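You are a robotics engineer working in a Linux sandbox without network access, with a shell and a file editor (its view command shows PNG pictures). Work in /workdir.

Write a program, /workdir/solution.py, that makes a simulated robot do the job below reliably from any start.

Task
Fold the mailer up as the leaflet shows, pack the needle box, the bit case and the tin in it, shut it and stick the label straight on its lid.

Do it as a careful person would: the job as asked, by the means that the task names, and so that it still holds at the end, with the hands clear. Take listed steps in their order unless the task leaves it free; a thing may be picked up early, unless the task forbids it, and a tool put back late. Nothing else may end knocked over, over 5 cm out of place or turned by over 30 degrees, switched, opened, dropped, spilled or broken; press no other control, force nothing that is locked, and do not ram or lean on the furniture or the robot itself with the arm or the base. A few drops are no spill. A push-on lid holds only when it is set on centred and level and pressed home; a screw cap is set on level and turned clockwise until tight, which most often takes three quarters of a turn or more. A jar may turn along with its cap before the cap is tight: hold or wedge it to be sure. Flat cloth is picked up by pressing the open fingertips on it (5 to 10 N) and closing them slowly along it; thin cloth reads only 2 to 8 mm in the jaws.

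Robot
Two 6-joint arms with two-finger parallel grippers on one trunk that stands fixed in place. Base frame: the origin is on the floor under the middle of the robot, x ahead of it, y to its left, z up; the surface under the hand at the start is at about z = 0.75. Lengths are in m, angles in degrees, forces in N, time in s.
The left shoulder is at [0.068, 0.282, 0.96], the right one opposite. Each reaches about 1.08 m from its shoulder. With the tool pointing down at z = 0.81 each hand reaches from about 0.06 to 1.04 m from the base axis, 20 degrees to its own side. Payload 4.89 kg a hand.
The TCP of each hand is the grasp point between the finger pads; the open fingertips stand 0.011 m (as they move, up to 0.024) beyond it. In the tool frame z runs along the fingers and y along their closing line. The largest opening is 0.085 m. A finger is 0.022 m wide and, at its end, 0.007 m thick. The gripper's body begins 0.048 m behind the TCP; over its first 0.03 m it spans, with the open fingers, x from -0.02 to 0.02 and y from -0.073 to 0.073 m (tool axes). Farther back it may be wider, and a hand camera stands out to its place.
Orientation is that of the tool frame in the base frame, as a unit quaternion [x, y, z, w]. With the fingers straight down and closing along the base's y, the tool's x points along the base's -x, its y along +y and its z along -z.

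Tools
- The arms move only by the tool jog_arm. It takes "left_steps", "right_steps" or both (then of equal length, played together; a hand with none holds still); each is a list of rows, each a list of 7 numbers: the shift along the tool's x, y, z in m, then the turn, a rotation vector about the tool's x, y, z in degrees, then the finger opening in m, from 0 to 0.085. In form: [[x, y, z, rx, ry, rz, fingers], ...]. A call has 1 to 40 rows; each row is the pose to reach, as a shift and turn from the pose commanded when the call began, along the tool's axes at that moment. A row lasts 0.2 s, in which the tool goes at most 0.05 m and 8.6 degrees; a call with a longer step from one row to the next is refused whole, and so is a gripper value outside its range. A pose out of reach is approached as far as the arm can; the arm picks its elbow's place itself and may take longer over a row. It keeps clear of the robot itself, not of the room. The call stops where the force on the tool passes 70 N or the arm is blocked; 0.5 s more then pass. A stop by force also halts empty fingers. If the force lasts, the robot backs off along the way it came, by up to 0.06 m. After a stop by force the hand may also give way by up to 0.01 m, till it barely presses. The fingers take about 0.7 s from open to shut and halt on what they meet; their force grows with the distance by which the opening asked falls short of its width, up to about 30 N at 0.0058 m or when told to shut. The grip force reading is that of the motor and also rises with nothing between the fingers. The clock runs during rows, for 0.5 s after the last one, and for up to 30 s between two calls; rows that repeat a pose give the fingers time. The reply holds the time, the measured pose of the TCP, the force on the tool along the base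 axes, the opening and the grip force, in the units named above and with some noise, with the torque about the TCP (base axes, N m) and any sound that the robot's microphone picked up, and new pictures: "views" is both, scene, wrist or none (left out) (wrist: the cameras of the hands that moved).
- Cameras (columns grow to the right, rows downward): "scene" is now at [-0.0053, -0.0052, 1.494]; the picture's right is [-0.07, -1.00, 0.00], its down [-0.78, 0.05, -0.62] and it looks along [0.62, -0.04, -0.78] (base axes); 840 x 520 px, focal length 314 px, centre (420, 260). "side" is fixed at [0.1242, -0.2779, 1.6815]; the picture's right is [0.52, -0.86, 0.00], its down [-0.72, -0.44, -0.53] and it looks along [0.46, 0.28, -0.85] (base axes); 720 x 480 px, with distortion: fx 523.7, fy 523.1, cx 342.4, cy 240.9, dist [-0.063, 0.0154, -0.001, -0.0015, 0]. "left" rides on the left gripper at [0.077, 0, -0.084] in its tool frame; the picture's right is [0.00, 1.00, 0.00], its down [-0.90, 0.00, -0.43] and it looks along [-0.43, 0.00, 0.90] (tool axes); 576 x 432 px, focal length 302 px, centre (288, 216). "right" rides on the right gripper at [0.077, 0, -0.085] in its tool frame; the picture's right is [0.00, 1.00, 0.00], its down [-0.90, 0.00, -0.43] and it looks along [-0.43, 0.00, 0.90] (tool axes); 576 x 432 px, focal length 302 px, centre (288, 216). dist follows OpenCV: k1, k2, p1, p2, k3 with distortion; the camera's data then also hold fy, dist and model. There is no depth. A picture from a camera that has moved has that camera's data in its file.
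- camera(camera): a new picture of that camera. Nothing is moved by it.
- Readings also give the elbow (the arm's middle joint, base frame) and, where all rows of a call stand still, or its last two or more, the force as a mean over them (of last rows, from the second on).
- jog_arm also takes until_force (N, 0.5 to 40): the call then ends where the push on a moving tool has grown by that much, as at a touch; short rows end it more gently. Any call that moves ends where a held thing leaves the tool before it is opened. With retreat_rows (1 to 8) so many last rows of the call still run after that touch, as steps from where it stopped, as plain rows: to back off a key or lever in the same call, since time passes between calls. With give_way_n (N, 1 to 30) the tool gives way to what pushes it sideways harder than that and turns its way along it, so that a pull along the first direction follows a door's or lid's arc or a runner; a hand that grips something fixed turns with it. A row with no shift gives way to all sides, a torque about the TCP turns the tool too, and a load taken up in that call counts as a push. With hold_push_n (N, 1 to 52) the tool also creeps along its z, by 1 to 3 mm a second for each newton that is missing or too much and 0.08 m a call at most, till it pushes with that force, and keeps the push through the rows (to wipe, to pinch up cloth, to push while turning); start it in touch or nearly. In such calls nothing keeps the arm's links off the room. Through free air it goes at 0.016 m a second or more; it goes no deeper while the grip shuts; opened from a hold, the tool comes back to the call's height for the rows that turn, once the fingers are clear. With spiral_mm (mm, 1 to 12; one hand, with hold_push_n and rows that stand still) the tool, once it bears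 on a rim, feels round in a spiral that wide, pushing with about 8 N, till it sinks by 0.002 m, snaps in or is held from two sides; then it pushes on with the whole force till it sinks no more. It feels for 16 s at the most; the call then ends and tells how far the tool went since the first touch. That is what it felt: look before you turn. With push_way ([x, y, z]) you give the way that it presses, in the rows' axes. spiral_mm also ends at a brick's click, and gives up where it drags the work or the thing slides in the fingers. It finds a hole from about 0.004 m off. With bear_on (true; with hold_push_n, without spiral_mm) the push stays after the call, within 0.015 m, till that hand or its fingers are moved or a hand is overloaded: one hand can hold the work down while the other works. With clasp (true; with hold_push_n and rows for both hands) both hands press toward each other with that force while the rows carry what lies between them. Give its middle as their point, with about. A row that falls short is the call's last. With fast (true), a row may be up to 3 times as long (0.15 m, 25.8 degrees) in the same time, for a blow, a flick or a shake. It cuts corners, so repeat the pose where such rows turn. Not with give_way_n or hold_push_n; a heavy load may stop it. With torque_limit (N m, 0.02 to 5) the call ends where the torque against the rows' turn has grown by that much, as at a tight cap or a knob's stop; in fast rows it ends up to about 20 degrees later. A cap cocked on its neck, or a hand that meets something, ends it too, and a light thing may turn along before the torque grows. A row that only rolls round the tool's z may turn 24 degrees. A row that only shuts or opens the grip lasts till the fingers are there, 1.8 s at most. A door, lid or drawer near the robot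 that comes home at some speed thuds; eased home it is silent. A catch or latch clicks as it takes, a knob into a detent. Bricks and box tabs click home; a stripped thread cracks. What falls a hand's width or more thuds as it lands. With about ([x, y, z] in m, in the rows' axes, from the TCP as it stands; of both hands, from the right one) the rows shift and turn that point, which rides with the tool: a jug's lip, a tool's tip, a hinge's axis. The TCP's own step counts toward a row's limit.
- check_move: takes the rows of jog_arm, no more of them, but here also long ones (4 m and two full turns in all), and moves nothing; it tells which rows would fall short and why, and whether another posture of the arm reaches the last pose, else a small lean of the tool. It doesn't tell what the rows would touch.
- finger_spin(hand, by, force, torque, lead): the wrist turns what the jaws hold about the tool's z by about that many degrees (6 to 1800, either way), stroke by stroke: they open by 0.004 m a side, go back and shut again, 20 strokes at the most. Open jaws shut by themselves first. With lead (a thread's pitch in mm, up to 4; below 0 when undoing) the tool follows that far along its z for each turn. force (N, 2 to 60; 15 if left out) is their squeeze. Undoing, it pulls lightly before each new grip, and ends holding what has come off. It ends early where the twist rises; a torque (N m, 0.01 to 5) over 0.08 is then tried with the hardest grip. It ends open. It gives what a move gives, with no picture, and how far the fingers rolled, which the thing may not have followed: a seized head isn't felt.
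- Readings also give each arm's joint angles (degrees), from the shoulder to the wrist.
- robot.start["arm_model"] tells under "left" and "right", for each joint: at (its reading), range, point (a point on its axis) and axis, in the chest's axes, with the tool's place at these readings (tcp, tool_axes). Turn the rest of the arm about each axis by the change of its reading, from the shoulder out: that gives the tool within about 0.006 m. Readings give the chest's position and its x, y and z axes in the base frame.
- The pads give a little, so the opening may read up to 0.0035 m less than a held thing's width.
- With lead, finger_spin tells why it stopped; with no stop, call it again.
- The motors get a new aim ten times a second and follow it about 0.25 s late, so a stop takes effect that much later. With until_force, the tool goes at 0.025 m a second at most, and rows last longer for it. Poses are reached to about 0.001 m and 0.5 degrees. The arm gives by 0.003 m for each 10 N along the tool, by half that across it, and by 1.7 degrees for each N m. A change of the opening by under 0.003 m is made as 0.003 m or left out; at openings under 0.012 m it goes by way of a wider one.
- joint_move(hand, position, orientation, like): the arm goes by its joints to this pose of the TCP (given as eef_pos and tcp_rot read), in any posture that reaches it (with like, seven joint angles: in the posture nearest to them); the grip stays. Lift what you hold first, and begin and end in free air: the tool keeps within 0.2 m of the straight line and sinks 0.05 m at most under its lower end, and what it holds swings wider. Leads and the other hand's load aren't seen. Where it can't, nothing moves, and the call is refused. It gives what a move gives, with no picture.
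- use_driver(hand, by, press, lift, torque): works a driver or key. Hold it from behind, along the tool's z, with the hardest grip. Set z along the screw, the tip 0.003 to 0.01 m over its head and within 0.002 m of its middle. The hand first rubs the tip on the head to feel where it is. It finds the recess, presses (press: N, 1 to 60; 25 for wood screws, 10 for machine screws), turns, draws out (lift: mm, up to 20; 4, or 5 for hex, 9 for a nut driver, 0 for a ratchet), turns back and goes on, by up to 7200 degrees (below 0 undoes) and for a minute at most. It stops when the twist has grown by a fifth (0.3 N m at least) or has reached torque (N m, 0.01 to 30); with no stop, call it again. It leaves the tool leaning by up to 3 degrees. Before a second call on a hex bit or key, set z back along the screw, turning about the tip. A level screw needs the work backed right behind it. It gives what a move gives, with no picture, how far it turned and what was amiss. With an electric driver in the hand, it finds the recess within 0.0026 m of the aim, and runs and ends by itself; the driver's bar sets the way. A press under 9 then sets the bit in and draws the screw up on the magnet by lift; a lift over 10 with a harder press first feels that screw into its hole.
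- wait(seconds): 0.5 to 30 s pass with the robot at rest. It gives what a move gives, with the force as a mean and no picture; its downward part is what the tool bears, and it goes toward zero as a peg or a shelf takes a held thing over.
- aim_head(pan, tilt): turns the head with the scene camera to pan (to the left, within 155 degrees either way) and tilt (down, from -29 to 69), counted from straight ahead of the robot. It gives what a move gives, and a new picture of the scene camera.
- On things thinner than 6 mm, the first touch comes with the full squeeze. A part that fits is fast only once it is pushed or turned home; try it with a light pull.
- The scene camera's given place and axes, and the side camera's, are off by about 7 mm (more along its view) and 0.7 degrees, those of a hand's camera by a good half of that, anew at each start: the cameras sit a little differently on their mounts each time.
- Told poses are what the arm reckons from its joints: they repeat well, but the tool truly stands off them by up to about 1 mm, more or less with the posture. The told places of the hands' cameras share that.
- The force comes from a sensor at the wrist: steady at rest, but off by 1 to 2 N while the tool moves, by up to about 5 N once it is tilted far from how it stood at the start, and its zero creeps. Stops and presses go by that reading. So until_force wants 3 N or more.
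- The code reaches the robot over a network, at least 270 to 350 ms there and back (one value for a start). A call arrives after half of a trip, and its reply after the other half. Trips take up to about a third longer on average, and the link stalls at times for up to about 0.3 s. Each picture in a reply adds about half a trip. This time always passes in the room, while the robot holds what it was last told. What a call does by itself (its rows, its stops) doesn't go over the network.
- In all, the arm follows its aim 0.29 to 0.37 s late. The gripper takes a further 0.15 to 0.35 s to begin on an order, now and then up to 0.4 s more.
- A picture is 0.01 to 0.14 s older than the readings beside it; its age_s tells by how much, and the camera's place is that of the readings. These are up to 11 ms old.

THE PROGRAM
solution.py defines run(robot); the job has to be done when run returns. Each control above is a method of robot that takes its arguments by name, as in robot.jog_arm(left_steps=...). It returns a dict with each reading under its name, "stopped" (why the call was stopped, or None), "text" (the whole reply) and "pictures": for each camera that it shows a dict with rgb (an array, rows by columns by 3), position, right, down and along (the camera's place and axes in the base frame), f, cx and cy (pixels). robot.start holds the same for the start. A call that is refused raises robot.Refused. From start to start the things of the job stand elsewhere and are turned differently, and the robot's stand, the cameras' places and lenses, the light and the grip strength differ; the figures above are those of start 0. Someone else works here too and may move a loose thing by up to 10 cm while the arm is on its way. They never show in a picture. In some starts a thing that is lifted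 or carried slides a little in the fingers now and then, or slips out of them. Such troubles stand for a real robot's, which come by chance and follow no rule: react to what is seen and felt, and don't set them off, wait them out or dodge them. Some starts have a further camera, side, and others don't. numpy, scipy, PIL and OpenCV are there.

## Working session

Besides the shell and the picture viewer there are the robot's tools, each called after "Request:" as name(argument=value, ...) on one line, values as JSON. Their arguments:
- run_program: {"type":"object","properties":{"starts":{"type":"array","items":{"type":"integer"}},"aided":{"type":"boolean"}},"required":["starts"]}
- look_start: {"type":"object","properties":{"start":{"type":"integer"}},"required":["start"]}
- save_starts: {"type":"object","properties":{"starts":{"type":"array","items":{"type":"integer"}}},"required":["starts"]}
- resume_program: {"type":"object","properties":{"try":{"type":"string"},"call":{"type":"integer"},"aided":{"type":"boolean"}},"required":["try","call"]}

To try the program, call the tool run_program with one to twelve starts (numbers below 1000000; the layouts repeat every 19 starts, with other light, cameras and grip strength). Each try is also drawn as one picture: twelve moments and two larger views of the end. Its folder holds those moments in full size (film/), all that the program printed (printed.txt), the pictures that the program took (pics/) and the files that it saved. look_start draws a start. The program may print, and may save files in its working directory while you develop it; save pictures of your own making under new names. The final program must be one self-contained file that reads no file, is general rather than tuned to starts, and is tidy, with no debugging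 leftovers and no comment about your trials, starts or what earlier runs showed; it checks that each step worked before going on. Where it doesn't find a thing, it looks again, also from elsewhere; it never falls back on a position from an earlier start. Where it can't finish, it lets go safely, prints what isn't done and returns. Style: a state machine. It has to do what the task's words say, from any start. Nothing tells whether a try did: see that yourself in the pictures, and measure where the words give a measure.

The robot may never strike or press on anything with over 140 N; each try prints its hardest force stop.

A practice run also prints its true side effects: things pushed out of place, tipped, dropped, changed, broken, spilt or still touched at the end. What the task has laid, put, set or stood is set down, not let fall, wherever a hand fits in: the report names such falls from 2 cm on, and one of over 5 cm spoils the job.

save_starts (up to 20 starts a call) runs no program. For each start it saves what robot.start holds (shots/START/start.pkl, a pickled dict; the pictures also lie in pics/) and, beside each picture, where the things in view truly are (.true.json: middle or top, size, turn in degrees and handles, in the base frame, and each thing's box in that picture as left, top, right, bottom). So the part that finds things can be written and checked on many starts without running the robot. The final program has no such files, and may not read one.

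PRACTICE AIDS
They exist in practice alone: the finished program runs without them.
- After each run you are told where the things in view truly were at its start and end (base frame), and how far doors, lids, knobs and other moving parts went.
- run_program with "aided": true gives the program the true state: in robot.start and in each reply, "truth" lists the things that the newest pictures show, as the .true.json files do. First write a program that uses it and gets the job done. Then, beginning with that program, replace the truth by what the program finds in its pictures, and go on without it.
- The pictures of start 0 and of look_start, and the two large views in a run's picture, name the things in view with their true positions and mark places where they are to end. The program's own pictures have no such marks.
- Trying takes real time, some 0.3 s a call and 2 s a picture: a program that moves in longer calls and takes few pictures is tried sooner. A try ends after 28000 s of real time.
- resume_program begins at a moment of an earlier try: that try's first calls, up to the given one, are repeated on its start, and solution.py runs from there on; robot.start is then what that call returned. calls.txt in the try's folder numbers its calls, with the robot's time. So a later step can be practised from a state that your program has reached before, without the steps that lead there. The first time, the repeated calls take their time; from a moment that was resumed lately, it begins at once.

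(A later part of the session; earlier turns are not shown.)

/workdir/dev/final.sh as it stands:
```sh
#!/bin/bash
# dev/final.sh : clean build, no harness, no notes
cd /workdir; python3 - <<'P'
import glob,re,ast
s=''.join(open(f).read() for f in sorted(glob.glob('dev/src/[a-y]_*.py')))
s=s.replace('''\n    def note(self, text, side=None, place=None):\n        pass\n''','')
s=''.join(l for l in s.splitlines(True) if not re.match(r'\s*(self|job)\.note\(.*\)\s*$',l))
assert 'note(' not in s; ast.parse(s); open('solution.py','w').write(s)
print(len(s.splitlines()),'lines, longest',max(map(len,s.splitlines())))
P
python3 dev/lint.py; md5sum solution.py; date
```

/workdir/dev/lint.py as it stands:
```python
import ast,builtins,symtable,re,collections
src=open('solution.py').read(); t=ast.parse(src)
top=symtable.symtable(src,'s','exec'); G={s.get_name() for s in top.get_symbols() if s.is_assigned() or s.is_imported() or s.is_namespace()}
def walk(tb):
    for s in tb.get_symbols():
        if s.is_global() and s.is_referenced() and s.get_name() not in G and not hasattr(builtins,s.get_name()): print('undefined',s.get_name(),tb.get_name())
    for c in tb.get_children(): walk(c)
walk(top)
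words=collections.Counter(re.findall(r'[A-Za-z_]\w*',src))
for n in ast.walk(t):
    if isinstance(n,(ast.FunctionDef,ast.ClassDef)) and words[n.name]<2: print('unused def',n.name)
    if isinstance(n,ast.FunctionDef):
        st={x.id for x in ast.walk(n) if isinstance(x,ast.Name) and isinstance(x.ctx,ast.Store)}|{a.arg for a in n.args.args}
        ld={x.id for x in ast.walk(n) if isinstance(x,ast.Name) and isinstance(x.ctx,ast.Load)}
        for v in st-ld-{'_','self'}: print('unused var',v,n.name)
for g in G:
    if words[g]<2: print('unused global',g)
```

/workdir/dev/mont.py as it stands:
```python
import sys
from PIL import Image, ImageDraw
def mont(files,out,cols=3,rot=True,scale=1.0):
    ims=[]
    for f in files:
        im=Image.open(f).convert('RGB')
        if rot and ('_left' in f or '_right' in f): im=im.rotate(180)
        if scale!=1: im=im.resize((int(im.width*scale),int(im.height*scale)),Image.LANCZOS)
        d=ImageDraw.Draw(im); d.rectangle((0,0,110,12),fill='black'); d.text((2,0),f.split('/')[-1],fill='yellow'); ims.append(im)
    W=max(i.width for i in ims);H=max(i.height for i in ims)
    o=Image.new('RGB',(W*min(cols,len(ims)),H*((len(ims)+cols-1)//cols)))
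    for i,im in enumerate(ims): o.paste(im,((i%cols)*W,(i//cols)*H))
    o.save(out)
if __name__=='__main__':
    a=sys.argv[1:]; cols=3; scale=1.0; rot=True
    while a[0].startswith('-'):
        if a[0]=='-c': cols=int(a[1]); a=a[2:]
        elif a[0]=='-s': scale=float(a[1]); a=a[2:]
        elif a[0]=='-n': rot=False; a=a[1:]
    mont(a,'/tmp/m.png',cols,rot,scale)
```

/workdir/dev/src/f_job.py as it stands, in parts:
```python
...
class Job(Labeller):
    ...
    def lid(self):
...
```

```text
truly, at the start (base frame, m): mailer middle [0.7, 0.072, 0.752], turned -71.0 degrees; needle box middle [0.631, 0.359, 0.759], turned 14.0 degrees; mailer inside top [0.704, 0.073, 0.753], turned -71.0 degrees; bit case middle [0.724, 0.461, 0.758], turned -26.0 degrees; tin middle [0.496, 0.189, 0.758], turned 137.0 degrees; label middle [0.731, -0.329, 0.826], turned -80.0 degrees; mailer left inner wall middle [0.635, 0.268, 0.752], turned to -0.0 degrees (shut 90.0, open 0.0); mailer left wall top middle [0.646, 0.233, 0.752], turned to -0.0 degrees (shut 90.0, open 0.0); mailer left outer wall middle [0.658, 0.198, 0.752], turned to 0.0 degrees (shut 90.0, open 0.0); mailer left front ear middle [0.58, 0.157, 0.752], turned to 0.0 degrees (shut 90.0, open 0.0); mailer left back ear middle [0.745, 0.212, 0.752], turned to -0.0 degrees (shut 90.0, open 0.0); mailer right front ear middle [0.656, -0.068, 0.752], turned to 0.0 degrees (shut 90.0, open 0.0); mailer front wall middle [0.617, 0.044, 0.752], turned to -0.0 degrees (shut 90.0, open 0.0); mailer left lid wing middle [0.83, 0.234, 0.751], turned to 0.0 degrees (shut 90.0, open 0.0); mailer right outer wall middle [0.743, -0.054, 0.752], turned to 0.0 degrees (shut 90.0, open 0.0); mailer right wall top middle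 [0.754, -0.089, 0.752], turned to -0.0 degrees (shut 90.0, open 0.0)
truly, at the end (base frame, m): mailer middle [0.628, 0.112, 0.751], turned -92.0 degrees; needle box middle [0.633, 0.166, 0.762], turned -1.0 degrees; mailer inside top [0.632, 0.112, 0.753], turned -92.0 degrees; bit case middle [0.627, 0.055, 0.761], turned -2.0 degrees; tin middle [0.627, 0.108, 0.761], turned 136.0 degrees; label middle [0.627, 0.092, 0.819], turned -91.0 degrees; mailer left wall top middle [0.63, 0.207, 0.82], turned to 86.7 degrees (shut 90.0, open 0.0); mailer right wall top middle [0.625, 0.017, 0.82], turned to 80.1 degrees (shut 90.0, open 0.0); mailer left front ear middle [0.6, 0.208, 0.784], turned to 89.5 degrees (shut 90.0, open 0.0); mailer left outer wall middle [0.63, 0.21, 0.786], turned to 89.6 degrees (shut 90.0, open 0.0); mailer right front ear middle [0.595, 0.018, 0.784], turned to 89.5 degrees (shut 90.0, open 0.0); mailer right outer wall middle [0.625, 0.013, 0.786], turned to 89.7 degrees (shut 90.0, open 0.0); mailer left inner wall middle [0.63, 0.203, 0.786], turned to 92.7 degrees (shut 90.0, open 0.0); mailer left lid wing middle [0.632, 0.197, 0.792], turned to 94.9 degrees (shut 90.0, open 0.0); mailer right inner wall middle [0.625, 0.02, 0.787], turned to 99.2 degrees (shut 90.0, open 0.0); mailer right lid wing middle [0.627, 0.026, 0.792], turned to 92.7 degrees (shut 90.0, open 0.0)
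truly, parts that move: mailer left inner wall turns from 90 (shut) to 0 (open) degrees: -0 at the start, -0 to 128.9 on the way, 92.7 at the end; mailer left wall top turns from 90 (shut) to 0 (open) degrees: -0 at the start, -2.9 to 88.9 on the way, 86.7 at the end; mailer left outer wall turns from 90 (shut) to 0 (open) degrees: 0 at the start, 0 to 90.5 on the way, 89.6 at the end; mailer left front ear turns from 90 (shut) to 0 (open) degrees: 0 at the start, -26.4 to 159.7 on the way, 89.5 at the end; mailer left back ear turns from 90 (shut) to 0 (open) degrees: -0 at the start, -34.3 to 158.1 on the way, 89.5 at the end; mailer right front ear turns from 90 (shut) to 0 (open) degrees: 0 at the start, -34.9 to 162.2 on the way, 89.5 at the end; mailer front wall turns from 90 (shut) to 0 (open) degrees: -0 at the start, -0.1 to 147.6 on the way, 89.3 at the end; mailer left lid wing turns from 90 (shut) to 0 (open) degrees: 0 at the start, 0 to 163 on the way, 94.9 at the end
The mailer is folded, packed, shut and labelled.

start 45: the program ran to its end; ended at 1115 s after 550 calls; force stops 0; side effects: none; picture: runs/038_start45/film.png
truly, at the start (base frame, m): mailer middle [0.683, -0.043, 0.752], turned -55.0 degrees; needle box middle [0.702, 0.312, 0.759], turned 121.0 degrees; mailer inside top [0.686, -0.041, 0.753], turned -55.0 degrees; bit case middle [0.601, 0.312, 0.758], turned 110.0 degrees; tin middle [0.516, 0.227, 0.758], turned 168.0 degrees; label middle [0.697, -0.46, 0.826], turned -84.0 degrees; mailer left lid wing middle [0.761, 0.149, 0.751], turned to 0.0 degrees (shut 90.0, open 0.0); mailer left back ear middle [0.685, 0.104, 0.752], turned to -0.0 degrees (shut 90.0, open 0.0); mailer left inner wall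 middle [0.564, 0.126, 0.752], turned to -0.0 degrees (shut 90.0, open 0.0); mailer right front ear middle [0.68, -0.19, 0.752], turned to 0.0 degrees (shut 90.0, open 0.0); mailer left wall top middle [0.585, 0.096, 0.752], turned to -0.0 degrees (shut 90.0, open 0.0); mailer front wall middle [0.611, -0.094, 0.752], turned to -0.0 degrees (shut 90.0, open 0.0); mailer left outer wall middle [0.607, 0.065, 0.752], turned to 0.0 degrees (shut 90.0, open 0.0); mailer right outer wall middle [0.759, -0.152, 0.752], turned to 0.0 degrees (shut 90.0, open 0.0); mailer right wall top middle [0.781, -0.182, 0.752], turned to -0.0 degrees (shut 90.0, open 0.0); mailer right inner wall middle [0.802, -0.212, 0.752], turned to -0.0 degrees (shut 90.0, open 0.0)
truly, at the end (base frame, m): mailer middle [0.57, 0.117, 0.751], turned -89.0 degrees; needle box middle [0.57, 0.171, 0.762], turned -177.0 degrees; mailer inside top [0.574, 0.117, 0.753], turned -89.0 degrees; bit case middle [0.575, 0.06, 0.761], turned -179.0 degrees; tin middle [0.576, 0.111, 0.761], turned 171.0 degrees; label middle [0.569, 0.098, 0.819], turned -88.0 degrees; mailer left wall top middle [0.567, 0.212, 0.82], turned to 87.9 degrees (shut 90.0, open 0.0); mailer right wall top middle [0.572, 0.021, 0.82], turned to 86.3 degrees (shut 90.0, open 0.0); mailer left front ear middle [0.537, 0.211, 0.784], turned to 89.5 degrees (shut 90.0, open 0.0); mailer right front ear middle [0.542, 0.021, 0.784], turned to 89.7 degrees (shut 90.0, open 0.0); mailer left outer wall middle [0.567, 0.215, 0.786], turned to 89.6 degrees (shut 90.0, open 0.0); mailer right outer wall middle [0.572, 0.018, 0.786], turned to 89.6 degrees (shut 90.0, open 0.0); mailer left lid wing middle [0.569, 0.202, 0.792], turned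 to 92.8 degrees (shut 90.0, open 0.0); mailer right lid wing middle [0.573, 0.031, 0.792], turned to 93.6 degrees (shut 90.0, open 0.0); mailer left inner wall middle [0.567, 0.208, 0.786], turned to 91.5 degrees (shut 90.0, open 0.0); mailer right inner wall middle [0.572, 0.025, 0.787], turned to 93.1 degrees (shut 90.0, open 0.0)
truly, parts that move: mailer left lid wing turns from 90 (shut) to 0 (open) degrees: 0 at the start, 0 to 161.1 on the way, 92.8 at the end; mailer left back ear turns from 90 (shut) to 0 (open) degrees: -0 at the start, -32.5 to 155.6 on the way, 89.5 at the end; mailer left inner wall turns from 90 (shut) to 0 (open) degrees: -0 at the start, -0 to 126.4 on the way, 91.5 at the end; mailer right front ear turns from 90 (shut) to 0 (open) degrees: 0 at the start, -33.1 to 161.7 on the way, 89.7 at the end; mailer left wall top turns from 90 (shut) to 0 (open) degrees: -0 at the start, -2.9 to 90 on the way, 87.9 at the end; mailer front wall turns from 90 (shut) to 0 (open) degrees: -0 at the start, -0.1 to 148.4 on the way, 89.3 at the end; mailer left outer wall turns from 90 (shut) to 0 (open) degrees: 0 at the start, 0 to 90.4 on the way, 89.6 at the end; mailer right outer wall turns from 90 (shut) to 0 (open) degrees: 0 at the start, -0.1 to 90.4 on the way, 89.6 at the end
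Could not roll and lock the right wall: the panel is not between the jaws
The mailer is folded, packed, shut and labelled.

start 46: the program ran to its end; ended at 1084 s after 526 calls; force stops 0; side effects: none; picture: runs/038_start46/film.png
truly, at the start (base frame, m): mailer middle [0.672, -0.054, 0.752], turned -90.0 degrees; needle box middle [0.772, 0.188, 0.759], turned -65.0 degrees; mailer inside top [0.676, -0.054, 0.753], turned -90.0 degrees; bit case middle [0.542, 0.142, 0.758], turned -89.0 degrees; tin middle [0.587, 0.241, 0.758], turned -147.0 degrees; label middle [0.732, -0.363, 0.826], turned -118.0 degrees; mailer right front ear middle [0.584, -0.172, 0.752], turned to 0.0 degrees (shut 90.0, open 0.0); mailer right wall top middle [0.671, -0.224, 0.752], turned to -0.0 degrees (shut 90.0, open 0.0); mailer right outer wall middle [0.671, -0.186, 0.752], turned to 0.0 degrees (shut 90.0, open 0.0); mailer right inner wall middle [0.671, -0.26, 0.752], turned to -0.0 degrees (shut 90.0, open 0.0); mailer front wall middle [0.584, -0.053, 0.752], turned to -0.0 degrees (shut 90.0, open 0.0); mailer left inner wall middle [0.673, 0.153, 0.752], turned to -0.0 degrees (shut 90.0, open 0.0); mailer left wall top middle [0.672, 0.116, 0.752], turned to -0.0 degrees (shut 90.0, open 0.0); mailer left front ear middle [0.586, 0.065, 0.752], turned to 0.0 degrees (shut 90.0, open 0.0); mailer left outer wall middle [0.672, 0.079, 0.752], turned to 0.0 degrees (shut 90.0, open 0.0); mailer right back ear middle [0.758, -0.173, 0.752], turned to -0.0 degrees (shut 90.0, open 0.0)
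truly, at the end (base frame, m): mailer middle [0.616, 0.116, 0.751], turned -99.0 degrees; needle box middle [0.629, 0.168, 0.762], turned -8.0 degrees; mailer inside top [0.62, 0.115, 0.753], turned -99.0 degrees; bit case middle [0.611, 0.057, 0.761], turned -6.0 degrees; tin middle [0.614, 0.111, 0.761], turned -155.0 degrees; label middle [0.611, 0.095, 0.819], turned -100.0 degrees; mailer left wall top middle [0.632, 0.21, 0.82], turned to 86.3 degrees (shut 90.0, open 0.0); mailer right wall top middle [0.601, 0.022, 0.82], turned to 85.1 degrees (shut 90.0, open 0.0); mailer left front ear middle [0.602, 0.215, 0.784], turned to 89.5 degrees (shut 90.0, open 0.0); mailer right front ear middle [0.571, 0.027, 0.784], turned to 89.6 degrees (shut 90.0, open 0.0); mailer left outer wall middle [0.632, 0.213, 0.786], turned to 89.6 degrees (shut 90.0, open 0.0); mailer right outer wall middle [0.6, 0.019, 0.786], turned to 89.6 degrees (shut 90.0, open 0.0); mailer left lid wing middle [0.632, 0.2, 0.792], turned to 93.1 degrees (shut 90.0, open 0.0); mailer left inner wall middle [0.631, 0.206, 0.787], turned to 93.1 degrees (shut 90.0, open 0.0); mailer right lid wing middle [0.604, 0.031, 0.792], turned to 92.3 degrees (shut 90.0, open 0.0); mailer right inner wall middle [0.601, 0.026, 0.787], turned to 94.3 degrees (shut 90.0, open 0.0)
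truly, parts that move: mailer right front ear turns from 90 (shut) to 0 (open) degrees: 0 at the start, -33.7 to 160 on the way, 89.6 at the end; mailer right wall top turns from 90 (shut) to 0 (open) degrees: -0 at the start, -3 to 86.9 on the way, 85.1 at the end; mailer right outer wall turns from 90 (shut) to 0 (open) degrees: 0 at the start, -0.1 to 90.4 on the way, 89.6 at the end; mailer right inner wall turns from 90 (shut) to 0 (open) degrees: -0 at the start, -0 to 127.4 on the way, 94.3 at the end; mailer front wall turns from 90 (shut) to 0 (open) degrees: -0 at the start, -0 to 146.7 on the way, 89.3 at the end; mailer left inner wall turns from 90 (shut) to 0 (open) degrees: -0 at the start, -0.1 to 126.6 on the way, 93.1 at the end; mailer left wall top turns from 90 (shut) to 0 (open) degrees: -0 at the start, -2.9 to 88.1 on the way, 86.3 at the end; mailer left front ear turns from 90 (shut) to 0 (open) degrees: 0 at the start, -23.9 to 161.4 on the way, 89.5 at the end
The mailer is folded, packed, shut and labelled.

start 47: the program ran to its end; ended at 1008 s after 514 calls; force stops 0; side effects: none; picture: runs/038_start47/film.png
truly, at the start (base frame, m): mailer middle [0.548, 0.004, 0.752], turned -56.0 degrees; needle box middle [0.679, 0.324, 0.759], turned 52.0 degrees; mailer inside top [0.552, 0.006, 0.753], turned -56.0 degrees; bit case middle [0.548, 0.419, 0.758], turned -170.0 degrees; tin middle [0.516, 0.309, 0.758], turned -60.0 degrees; label middle [0.559, -0.369, 0.826], turned -59.0 degrees; mailer right front ear middle [0.543, -0.143, 0.752], turned to 0.0 degrees (shut 90.0, open 0.0); mailer right outer wall middle [0.622, -0.106, 0.752], turned to 0.0 degrees (shut 90.0, open 0.0); mailer right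 wall top middle [0.643, -0.137, 0.752], turned to -0.0 degrees (shut 90.0, open 0.0); mailer front wall middle [0.475, -0.045, 0.752], turned to -0.0 degrees (shut 90.0, open 0.0); mailer right inner wall middle [0.663, -0.168, 0.752], turned to -0.0 degrees (shut 90.0, open 0.0); label feeder middle [0.612, -0.338, 0.787], turned -59.0 degrees; mailer right back ear middle [0.686, -0.047, 0.752], turned to -0.0 degrees (shut 90.0, open 0.0); mailer left lid wing middle [0.631, 0.194, 0.751], turned to 0.0 degrees (shut 90.0, open 0.0); mailer back wall middle [0.622, 0.053, 0.752], turned to 0.0 degrees (shut 90.0, open 0.0); mailer left front ear middle [0.41, 0.054, 0.752], turned to 0.0 degrees (shut 90.0, open 0.0)
truly, at the end (base frame, m): mailer middle [0.516, 0.126, 0.751], turned -98.0 degrees; needle box middle [0.528, 0.179, 0.762], turned -7.0 degrees; mailer inside top [0.52, 0.125, 0.753], turned -98.0 degrees; bit case middle [0.516, 0.068, 0.761], turned 174.0 degrees; tin middle [0.515, 0.121, 0.761], turned -65.0 degrees; label middle [0.514, 0.108, 0.819], turned -98.0 degrees; mailer right wall top middle [0.504, 0.032, 0.82], turned to 87.3 degrees (shut 90.0, open 0.0); mailer left wall top middle [0.529, 0.22, 0.82], turned to 89.4 degrees (shut 90.0, open 0.0); mailer right front ear middle [0.473, 0.036, 0.784], turned to 89.6 degrees (shut 90.0, open 0.0); mailer left front ear middle [0.499, 0.224, 0.784], turned to 89.5 degrees (shut 90.0, open 0.0); mailer right outer wall middle [0.503, 0.028, 0.786], turned to 89.6 degrees (shut 90.0, open 0.0); mailer left outer wall middle [0.53, 0.224, 0.786], turned to 89.6 degrees (shut 90.0, open 0.0); mailer right lid wing middle [0.507, 0.041, 0.792], turned to 93.0 degrees (shut 90.0, open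 0.0); mailer left lid wing middle [0.53, 0.211, 0.792], turned to 92.6 degrees (shut 90.0, open 0.0); mailer right inner wall middle [0.504, 0.035, 0.786], turned to 92.1 degrees (shut 90.0, open 0.0); mailer left inner wall middle [0.529, 0.217, 0.786], turned to 90.0 degrees (shut 90.0, open 0.0)
truly, parts that move: mailer right front ear turns from 90 (shut) to 0 (open) degrees: 0 at the start, -33.7 to 159.7 on the way, 89.6 at the end; mailer right outer wall turns from 90 (shut) to 0 (open) degrees: 0 at the start, -0.1 to 90.4 on the way, 89.6 at the end; mailer right wall top turns from 90 (shut) to 0 (open) degrees: -0 at the start, -3.2 to 89.2 on the way, 87.3 at the end; mailer front wall turns from 90 (shut) to 0 (open) degrees: -0 at the start, -0.3 to 147 on the way, 89.3 at the end; mailer right inner wall turns from 90 (shut) to 0 (open) degrees: -0 at the start, -0 to 126.1 on the way, 92.1 at the end; mailer right back ear turns from 90 (shut) to 0 (open) degrees: -0 at the start, -11.4 to 158.2 on the way, 89.5 at the end; mailer left lid wing turns from 90 (shut) to 0 (open) degrees: 0 at the start, 0 to 160.9 on the way, 92.6 at the end; mailer back wall turns from 90 (shut) to 0 (open) degrees: 0 at the start, -0.1 to 147 on the way, 91 at the end
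Could not move the things out of the way: stopped in row 7 (left hand): the held thing left the tool; the commanded pose is now the measured one
The mailer is folded, packed, shut and labelled.

start 48: the program ran to its end; ended at 1086 s after 516 calls; force stops 1, the hardest at 70 N; side effects: none; picture: runs/038_start48/film.png
truly, at the start (base frame, m): mailer middle [0.515, -0.089, 0.752], turned -97.0 degrees; needle box middle [0.399, 0.326, 0.759], turned 15.0 degrees; mailer inside top [0.519, -0.09, 0.753], turned -97.0 degrees; bit case middle [0.519, 0.242, 0.758], turned -130.0 degrees; tin middle [0.618, 0.368, 0.758], turned 10.0 degrees; label middle [0.552, -0.329, 0.826], turned -100.0 degrees; mailer back wall middle [0.602, -0.1, 0.752], turned to 0.0 degrees (shut 90.0, open 0.0); mailer right back ear middle [0.586, -0.218, 0.752], turned to -0.0 degrees (shut 90.0, open 0.0); mailer right outer wall middle [0.498, -0.221, 0.752], turned to 0.0 degrees (shut 90.0, open 0.0); mailer right wall top middle [0.494, -0.258, 0.752], turned to -0.0 degrees (shut 90.0, open 0.0); mailer front wall middle [0.428, -0.079, 0.752], turned to -0.0 degrees (shut 90.0, open 0.0); mailer right front ear middle [0.414, -0.197, 0.752], turned to 0.0 degrees (shut 90.0, open 0.0); mailer lid middle [0.688, -0.111, 0.751], turned to 0.0 degrees (shut 90.0, open 0.0); mailer right lid wing middle [0.674, -0.222, 0.751], turned to 0.0 degrees (shut 90.0, open 0.0); mailer right inner wall middle [0.489, -0.294, 0.752], turned to -0.0 degrees (shut 90.0, open 0.0); label feeder middle [0.613, -0.34, 0.787], turned -100.0 degrees
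truly, at the end (base frame, m): mailer middle [0.472, 0.123, 0.751], turned -96.0 degrees; needle box middle [0.479, 0.177, 0.762], turned -5.0 degrees; mailer inside top [0.476, 0.123, 0.753], turned -96.0 degrees; bit case middle [0.47, 0.065, 0.761], turned 175.0 degrees; tin middle [0.471, 0.119, 0.761], turned 6.0 degrees; label middle [0.47, 0.105, 0.819], turned -95.0 degrees; mailer right wall top middle [0.463, 0.028, 0.82], turned to 86.2 degrees (shut 90.0, open 0.0); mailer left wall top middle [0.482, 0.218, 0.82], turned to 89.5 degrees (shut 90.0, open 0.0); mailer left front ear middle [0.452, 0.221, 0.784], turned to 89.5 degrees (shut 90.0, open 0.0); mailer right front ear middle [0.433, 0.032, 0.784], turned to 89.6 degrees (shut 90.0, open 0.0); mailer right outer wall middle [0.462, 0.025, 0.786], turned to 89.6 degrees (shut 90.0, open 0.0); mailer left outer wall middle [0.482, 0.221, 0.786], turned to 89.6 degrees (shut 90.0, open 0.0); mailer right inner wall middle [0.463, 0.032, 0.787], turned to 93.2 degrees (shut 90.0, open 0.0); mailer left lid wing middle [0.483, 0.208, 0.792], turned to 93.1 degrees (shut 90.0, open 0.0); mailer right lid wing middle [0.466, 0.038, 0.792], turned to 94.2 degrees (shut 90.0, open 0.0); mailer left inner wall middle [0.482, 0.214, 0.786], turned to 89.9 degrees (shut 90.0, open 0.0)
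truly, parts that move: mailer back wall turns from 90 (shut) to 0 (open) degrees: 0 at the start, -0.1 to 147.4 on the way, 91 at the end; mailer right back ear turns from 90 (shut) to 0 (open) degrees: -0 at the start, -12.1 to 158.8 on the way, 89.5 at the end; mailer right outer wall turns from 90 (shut) to 0 (open) degrees: 0 at the start, -0.1 to 90.4 on the way, 89.6 at the end; mailer right wall top turns from 90 (shut) to 0 (open) degrees: -0 at the start, -3.1 to 87.8 on the way, 86.2 at the end; mailer front wall turns from 90 (shut) to 0 (open) degrees: -0 at the start, -0 to 147 on the way, 89.3 at the end; mailer right front ear turns from 90 (shut) to 0 (open) degrees: 0 at the start, -34 to 161.3 on the way, 89.6 at the end; mailer lid turns from 90 (shut) to 0 (open) degrees: 0 at the start, -2.5 to 91.5 on the way, 91.5 at the end; mailer right lid wing turns from 90 (shut) to 0 (open) degrees: 0 at the start, 0 to 163.1 on the way, 94.2 at the end
Could not move the things out of the way: the bit case is not where it was
Could not raise the back wall: stopped in row 30 (left hand): the force on the tool passed its limit at 70 N (the readings are from after the stop); the commanded pose is now the measured one
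The mailer is folded, packed, shut and labelled.

start 49: the program ran to its end; ended at 1087 s after 512 calls; force stops 0; side effects: none; picture: runs/038_start49/film.png
truly, at the start (base frame, m): mailer middle [0.503, -0.057, 0.752], turned -122.0 degrees; needle box middle [0.415, 0.369, 0.759], turned -131.0 degrees; mailer inside top [0.506, -0.059, 0.753], turned -122.0 degrees; bit case middle [0.386, 0.151, 0.758], turned -16.0 degrees; tin middle [0.46, 0.23, 0.758], turned 163.0 degrees; label middle [0.509, -0.379, 0.826], turned -123.0 degrees; mailer right lid wing middle [0.591, -0.245, 0.751], turned to 0.0 degrees (shut 90.0, open 0.0); label feeder middle [0.56, -0.412, 0.787], turned -123.0 degrees; mailer right back ear middle [0.513, -0.204, 0.752], turned to -0.0 degrees (shut 90.0, open 0.0); mailer lid middle [0.651, -0.149, 0.751], turned to 0.0 degrees (shut 90.0, open 0.0); mailer tuck flap middle [0.721, -0.193, 0.751], turned to 0.0 degrees (shut 90.0, open 0.0); mailer left inner wall middle [0.612, 0.118, 0.752], turned to -0.0 degrees (shut 90.0, open 0.0); mailer back wall middle [0.578, -0.104, 0.752], turned to 0.0 degrees (shut 90.0, open 0.0); mailer left wall top middle [0.592, 0.087, 0.752], turned to -0.0 degrees (shut 90.0, open 0.0); mailer right outer wall middle [0.433, -0.17, 0.752], turned to 0.0 degrees (shut 90.0, open 0.0); mailer left front ear middle [0.492, 0.089, 0.752], turned to 0.0 degrees (shut 90.0, open 0.0)
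truly, at the end (base frame, m): mailer middle [0.47, 0.124, 0.751], turned -95.0 degrees; needle box middle [0.476, 0.175, 0.762], turned 176.0 degrees; mailer inside top [0.474, 0.124, 0.753], turned -95.0 degrees; bit case middle [0.468, 0.066, 0.761], turned -3.0 degrees; tin middle [0.471, 0.118, 0.761], turned 163.0 degrees; label middle [0.466, 0.104, 0.819], turned -95.0 degrees; mailer left wall top middle [0.479, 0.219, 0.82], turned to 88.7 degrees (shut 90.0, open 0.0); mailer right wall top middle [0.461, 0.029, 0.82], turned to 84.7 degrees (shut 90.0, open 0.0); mailer left front ear middle [0.448, 0.222, 0.784], turned to 89.5 degrees (shut 90.0, open 0.0); mailer left outer wall middle [0.479, 0.222, 0.786], turned to 89.6 degrees (shut 90.0, open 0.0); mailer right front ear middle [0.431, 0.032, 0.784], turned to 89.5 degrees (shut 90.0, open 0.0); mailer right outer wall middle [0.461, 0.026, 0.786], turned to 89.6 degrees (shut 90.0, open 0.0); mailer left lid wing middle [0.48, 0.208, 0.792], turned to 95.1 degrees (shut 90.0, open 0.0); mailer left inner wall middle [0.478, 0.215, 0.786], turned to 90.7 degrees (shut 90.0, open 0.0); mailer right inner wall middle [0.461, 0.033, 0.787], turned to 94.7 degrees (shut 90.0, open 0.0); mailer right lid wing middle [0.464, 0.039, 0.792], turned to 94.5 degrees (shut 90.0, open 0.0)
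truly, parts that move: mailer right lid wing turns from 90 (shut) to 0 (open) degrees: 0 at the start, 0 to 162.1 on the way, 94.5 at the end; mailer right back ear turns from 90 (shut) to 0 (open) degrees: -0 at the start, -13 to 156.3 on the way, 89.5 at the end; mailer lid turns from 90 (shut) to 0 (open) degrees: 0 at the start, -2.5 to 91.5 on the way, 91.5 at the end; mailer tuck flap turns from 90 (shut) to 0 (open) degrees: 0 at the start, 0 to 112.2 on the way, 88.1 at the end; mailer left inner wall turns from 90 (shut) to 0 (open) degrees: -0 at the start, -0 to 126.7 on the way, 90.7 at the end; mailer back wall turns from 90 (shut) to 0 (open) degrees: 0 at the start, -0.2 to 147.8 on the way, 91 at the end; mailer left wall top turns from 90 (shut) to 0 (open) degrees: -0 at the start, -2.9 to 90.6 on the way, 88.7 at the end; mailer right outer wall turns from 90 (shut) to 0 (open) degrees: 0 at the start, -0.1 to 90.4 on the way, 89.6 at the end
The mailer is folded, packed, shut and labelled.
```

```bash
cd /workdir && md5sum solution.py && cp solution.py backup/solution_038.py
ls runs/038_start42 runs/038_start42/film; ls runs/038_start42/pics | grep png | tr '\n' ' '; cat runs/038_start*/printed.txt | sort | uniq -c
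```

```text
865c99aac861edd6612d9a7c9b565697  solution.py
runs/038_start42:
calls.txt
film
film.png
pics
printed.txt
solution.py

runs/038_start42/film:
00_0s.png
01_72s.png
02_126s.png
03_273s.png
04_385s.png
05_523s.png
06_644s.png
07_765s.png
08_802s.png
09_853s.png
10_912s.png
11_1008s.png
000_left.png 000_right.png 000_scene.png 000_side.png 002_scene.png 003_scene.png 005_left.png 007_right.png 009_left.png 010_right.png 013_left.png 014_right.png 017_scene.png 019_left.png 022_left.png 035_scene.png 037_left.png 039_left.png 053_scene.png 055_left.png 058_left.png 071_scene.png 073_scene.png 075_scene.png 076_left.png 077_right.png 079_scene.png 088_scene.png 089_left.png 090_right.png 091_scene.png 092_left.png 093_right.png 098_scene.png 099_right.png 124_scene.png 125_left.png 126_right.png 127_scene.png 128_left.png 129_right.png 133_scene.png 134_left.png 157_scene.png 158_left.png 159_right.png 160_scene.png 161_left.png 162_right.png 165_scene.png 166_left.png 200_scene.png 201_left.png 202_right.png 205_scene.png 206_right.png 238_scene.png 239_left.png 240_right.png 243_scene.png 244_right.png 277_scene.png 278_left.png 279_right.png 280_scene.png 281_left.png 282_right.png 286_scene.png 287_left.png 320_scene.png 321_left.png 322_right.png 323_scene.png 324_left.png 325_right.png 329_left.png 331_left.png 341_left.png 348_left.png 350_scene.png 351_left.png 352_right.png 356_left.png 358_left.png 368_left.png 375_left.png 377_scene.png 378_left.png 379_right.png 382_left.png 384_left.png 386_left.png 388_left.png 398_left.png 400_scene.png 401_left.png 402_right.png 405_scene.png 406_right.png 415_scene.png 416_left.png 417_right.png 418_scene.png 419_left.png 420_right.png 424_scene.png 425_left.png 435_scene.png 436_left.png 437_right.png 438_scene.png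 439_left.png 440_right.png 443_scene.png 444_left.png 459_scene.png 460_left.png 461_right.png 462_scene.png 463_left.png 464_right.png 467_scene.png 468_left.png 487_scene.png 488_left.png 489_right.png 490_scene.png 491_left.png 492_right.png 496_right.png 519_scene.png 520_left.png 521_right.png 523_left.png 525_left.png 542_scene.png 543_left.png 544_right.png       1 Could not move the things out of the way: stopped in row 7 (left hand): the held thing left the tool; the commanded pose is now the measured one
      1 Could not move the things out of the way: the bit case is not where it was
      1 Could not pack the bit case: stopped in row 14 (left hand): the held thing left the tool; the commanded pose is now the measured one
      1 Could not press the label on: the holding hand finds nothing to press on
      1 Could not raise the back wall: stopped in row 30 (left hand): the force on the tool passed its limit at 70 N (the readings are from after the stop); the commanded pose is now the measured one
      1 Could not roll and lock the right wall: the panel is not between the jaws
     12 The mailer is folded, packed, shut and labelled.
```

View /workdir/runs/038_start42/film.png

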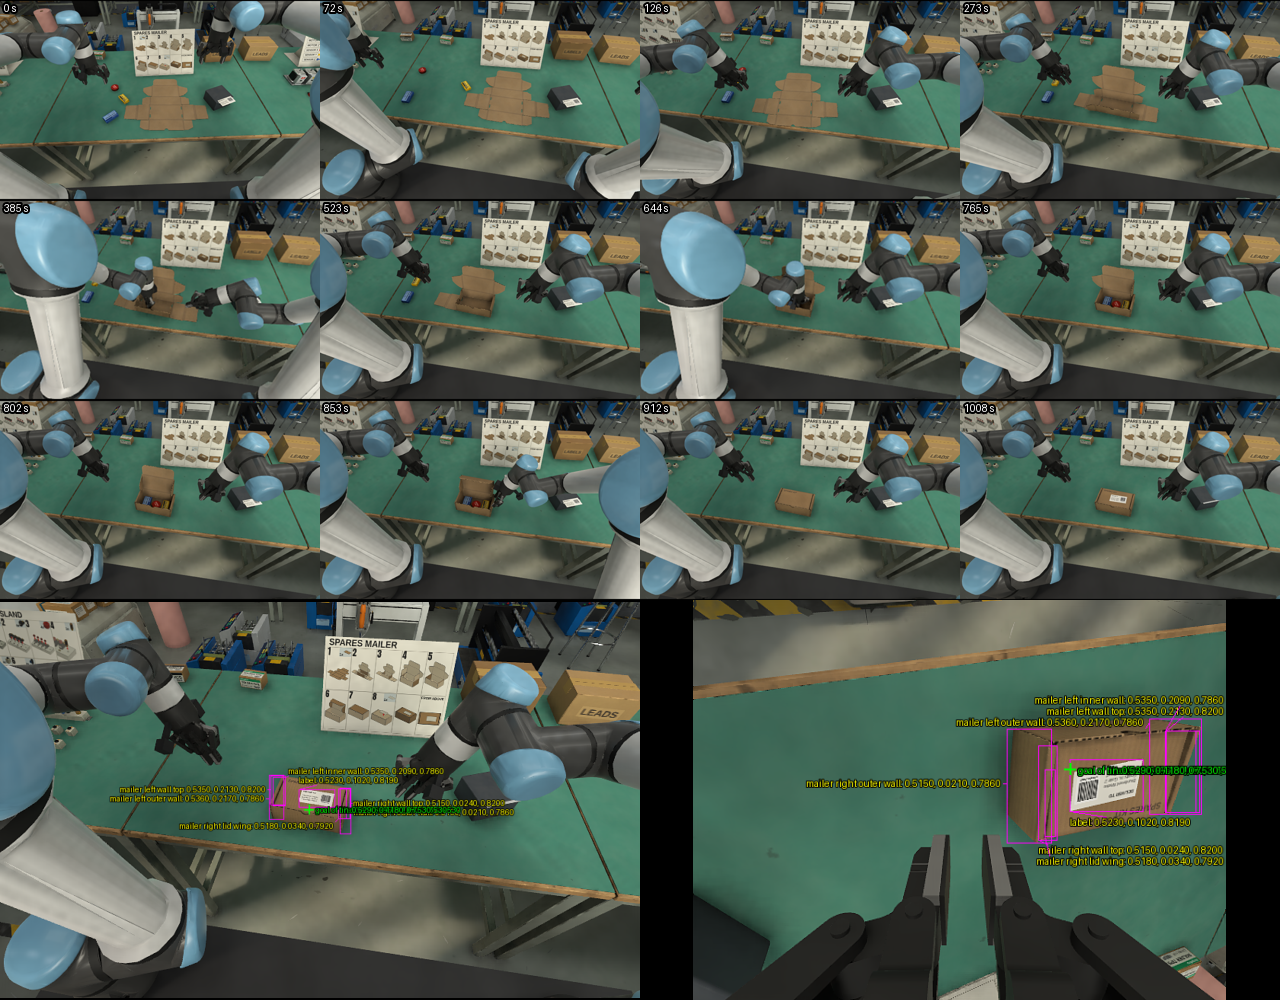

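```bash
cd /workdir && cat > dev/ends.py <<'E'
"""ends.py RUN : for each try the last look into the box and the last close look at the lid."""
import sys,glob,json,re,numpy as np
from PIL import Image,ImageDraw
tiles=[[],[]]
for d in sorted(glob.glob(f'runs/{sys.argv[1]}_start*'),key=lambda d:int(d.split('start')[1])):
    L=sorted(glob.glob(d+'/pics/*_left.png'),key=lambda f:int(f.split('/')[-1].split('_')[0])); n=lambda f:int(f.split('/')[-1].split('_')[0])
    S={n(f) for f in glob.glob(d+'/pics/*_scene.png')}
    solo=[f for f in L if n(f)-1 not in S]
    def red(f):
        a=np.asarray(Image.open(f).convert('RGB')).astype(float); return ((a[...,0]>2.2*a[...,1])&(a[...,0]>50)).sum()
    ins=[f for f in solo if red(f)>300][-1]
    for k,f in enumerate((ins,solo[-1])):
        im=Image.open(f).convert('RGB').crop((88,40,488,340)); ImageDraw.Draw(im).text((4,4),d.split('_')[1]+' '+f.split('/')[-1],fill='yellow'); tiles[k].append(im)
for k,name in enumerate(('inside','lid')):
    T=tiles[k]; M=Image.new('RGB',(400*4,300*((len(T)+3)//4)))
    for i,t in enumerate(T): M.paste(t,(400*(i%4),300*(i//4)))
    M.save(f'/tmp/{name}.png')
E
python3 dev/ends.py 038
```

```text
(no output)
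```

View /tmp/inside.png

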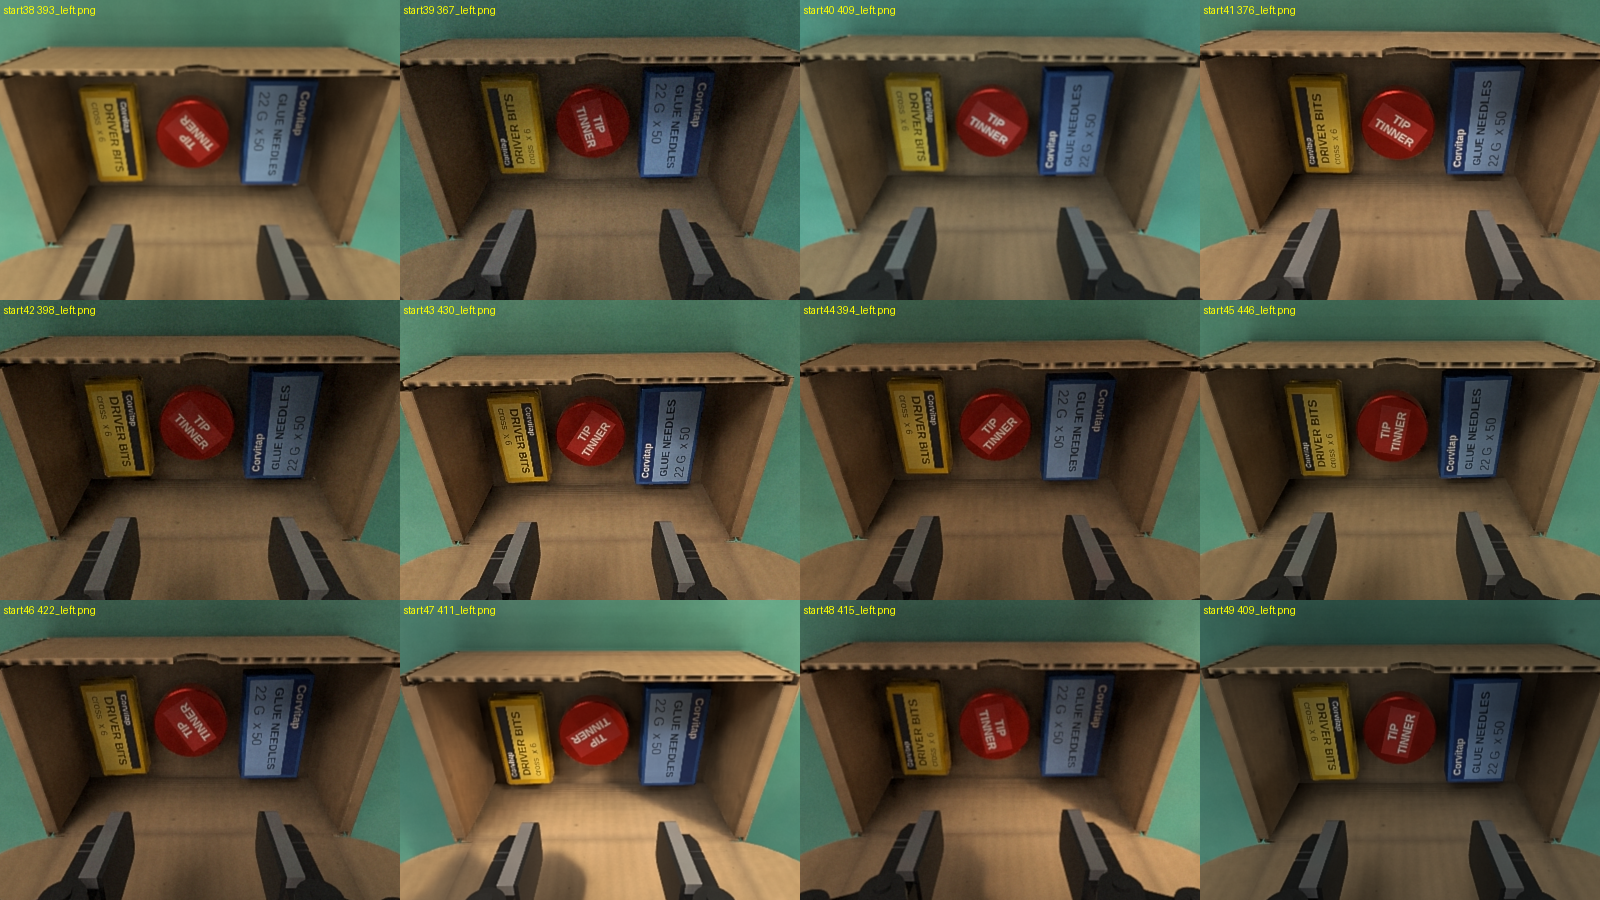

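View /tmp/lid.png

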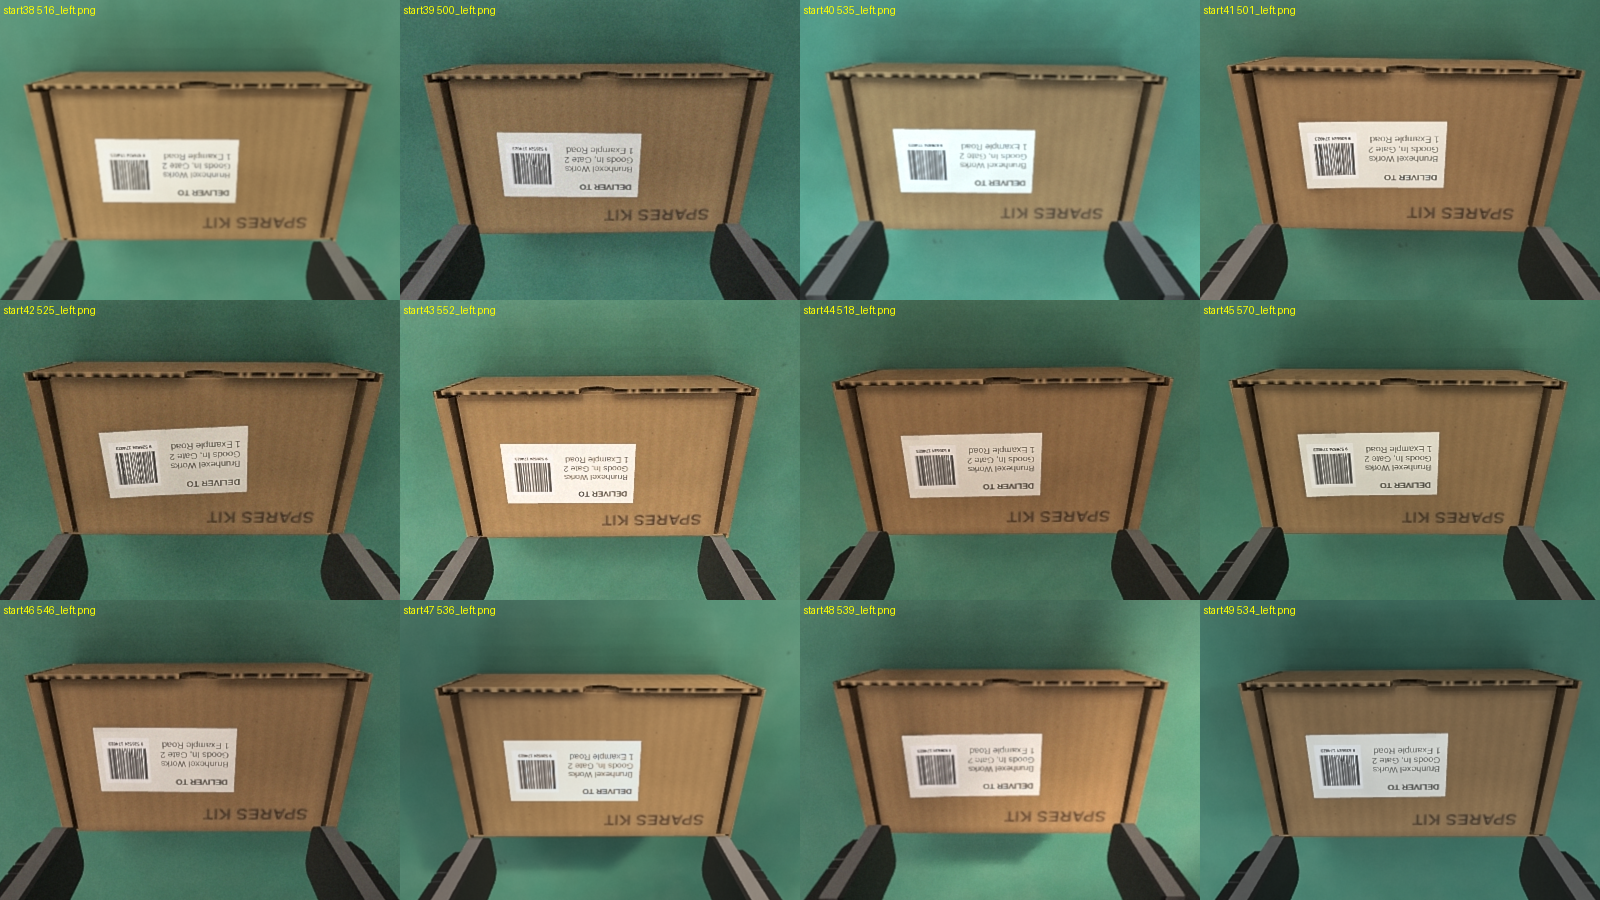

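```bash
cd /workdir && head -5 runs/038_start48/calls.txt; grep -n -i "70 N\|limit" runs/038_start48/calls.txt | cut -c1-300; n=$(grep -n -i "70 N\|limit" runs/038_start48/calls.txt | head -1 | cut -d: -f1); [ -n "$n" ] && sed -n "$((n-14)),$((n+14))p" runs/038_start48/calls.txt | cut -c1-200; ls runs/038_start48/pics | grep png | sed -n 20,60p | tr '\n' ' '
```

```text
1 3.2 s jog_arm
2 4.7 s aim_head
3 5.3 s camera
4 9.5 s jog_arm
5 9.9 s camera
057_left.png 060_left.png 065_scene.png 067_left.png 070_left.png 083_scene.png 085_scene.png 087_scene.png 088_left.png 089_right.png 091_scene.png 102_scene.png 103_left.png 104_right.png 105_scene.png 106_left.png 107_right.png 111_scene.png 112_right.png 136_scene.png 137_left.png 138_right.png 139_scene.png 140_left.png 141_right.png 145_scene.png 146_left.png 155_scene.png 156_left.png 157_right.png 160_scene.png 161_left.png 183_scene.png 184_left.png 185_right.png 186_scene.png 187_left.png 188_right.png 191_scene.png 192_left.png 224_scene.png 
```

```bash
cd /workdir && sed -n 122,172p runs/038_start48/calls.txt | tr '\n' ';'; echo; python3 dev/mont.py -c 2 runs/038_start48/pics/{145_scene,146_left,155_scene,156_left,157_right}.png
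```

```text
122 242.0 s jog_arm;123 245.5 s jog_arm;124 247.6 s jog_arm;125 254.4 s jog_arm;126 257.0 s jog_arm;127 258.2 s jog_arm;128 262.7 s jog_arm;129 263.0 s camera;130 263.6 s camera;131 264.3 s camera;132 268.1 s jog_arm;133 272.1 s jog_arm;134 272.5 s camera;135 273.1 s camera;136 275.5 s jog_arm;137 277.9 s jog_arm;138 279.8 s jog_arm;139 288.4 s jog_arm;140 290.2 s jog_arm;141 295.6 s jog_arm;142 298.4 s jog_arm;143 301.6 s jog_arm;144 302.9 s jog_arm;145 304.7 s jog_arm;146 306.0 s jog_arm;147 309.6 s jog_arm;148 315.8 s jog_arm;149 324.8 s wait;150 329.2 s jog_arm;151 331.4 s jog_arm;152 332.9 s jog_arm;153 336.9 s jog_arm;154 337.3 s camera;155 337.9 s camera;156 338.5 s camera;157 339.3 s camera;158 339.9 s camera;159 340.5 s camera;160 343.2 s jog_arm;161 347.4 s jog_arm;162 347.9 s camera;163 348.4 s camera;164 351.6 s jog_arm;165 355.4 s jog_arm;166 361.4 s jog_arm;167 365.3 s wait;168 367.9 s jog_arm;169 369.6 s jog_arm;170 371.7 s jog_arm;171 377.7 s jog_arm;172 381.6 s wait;
```

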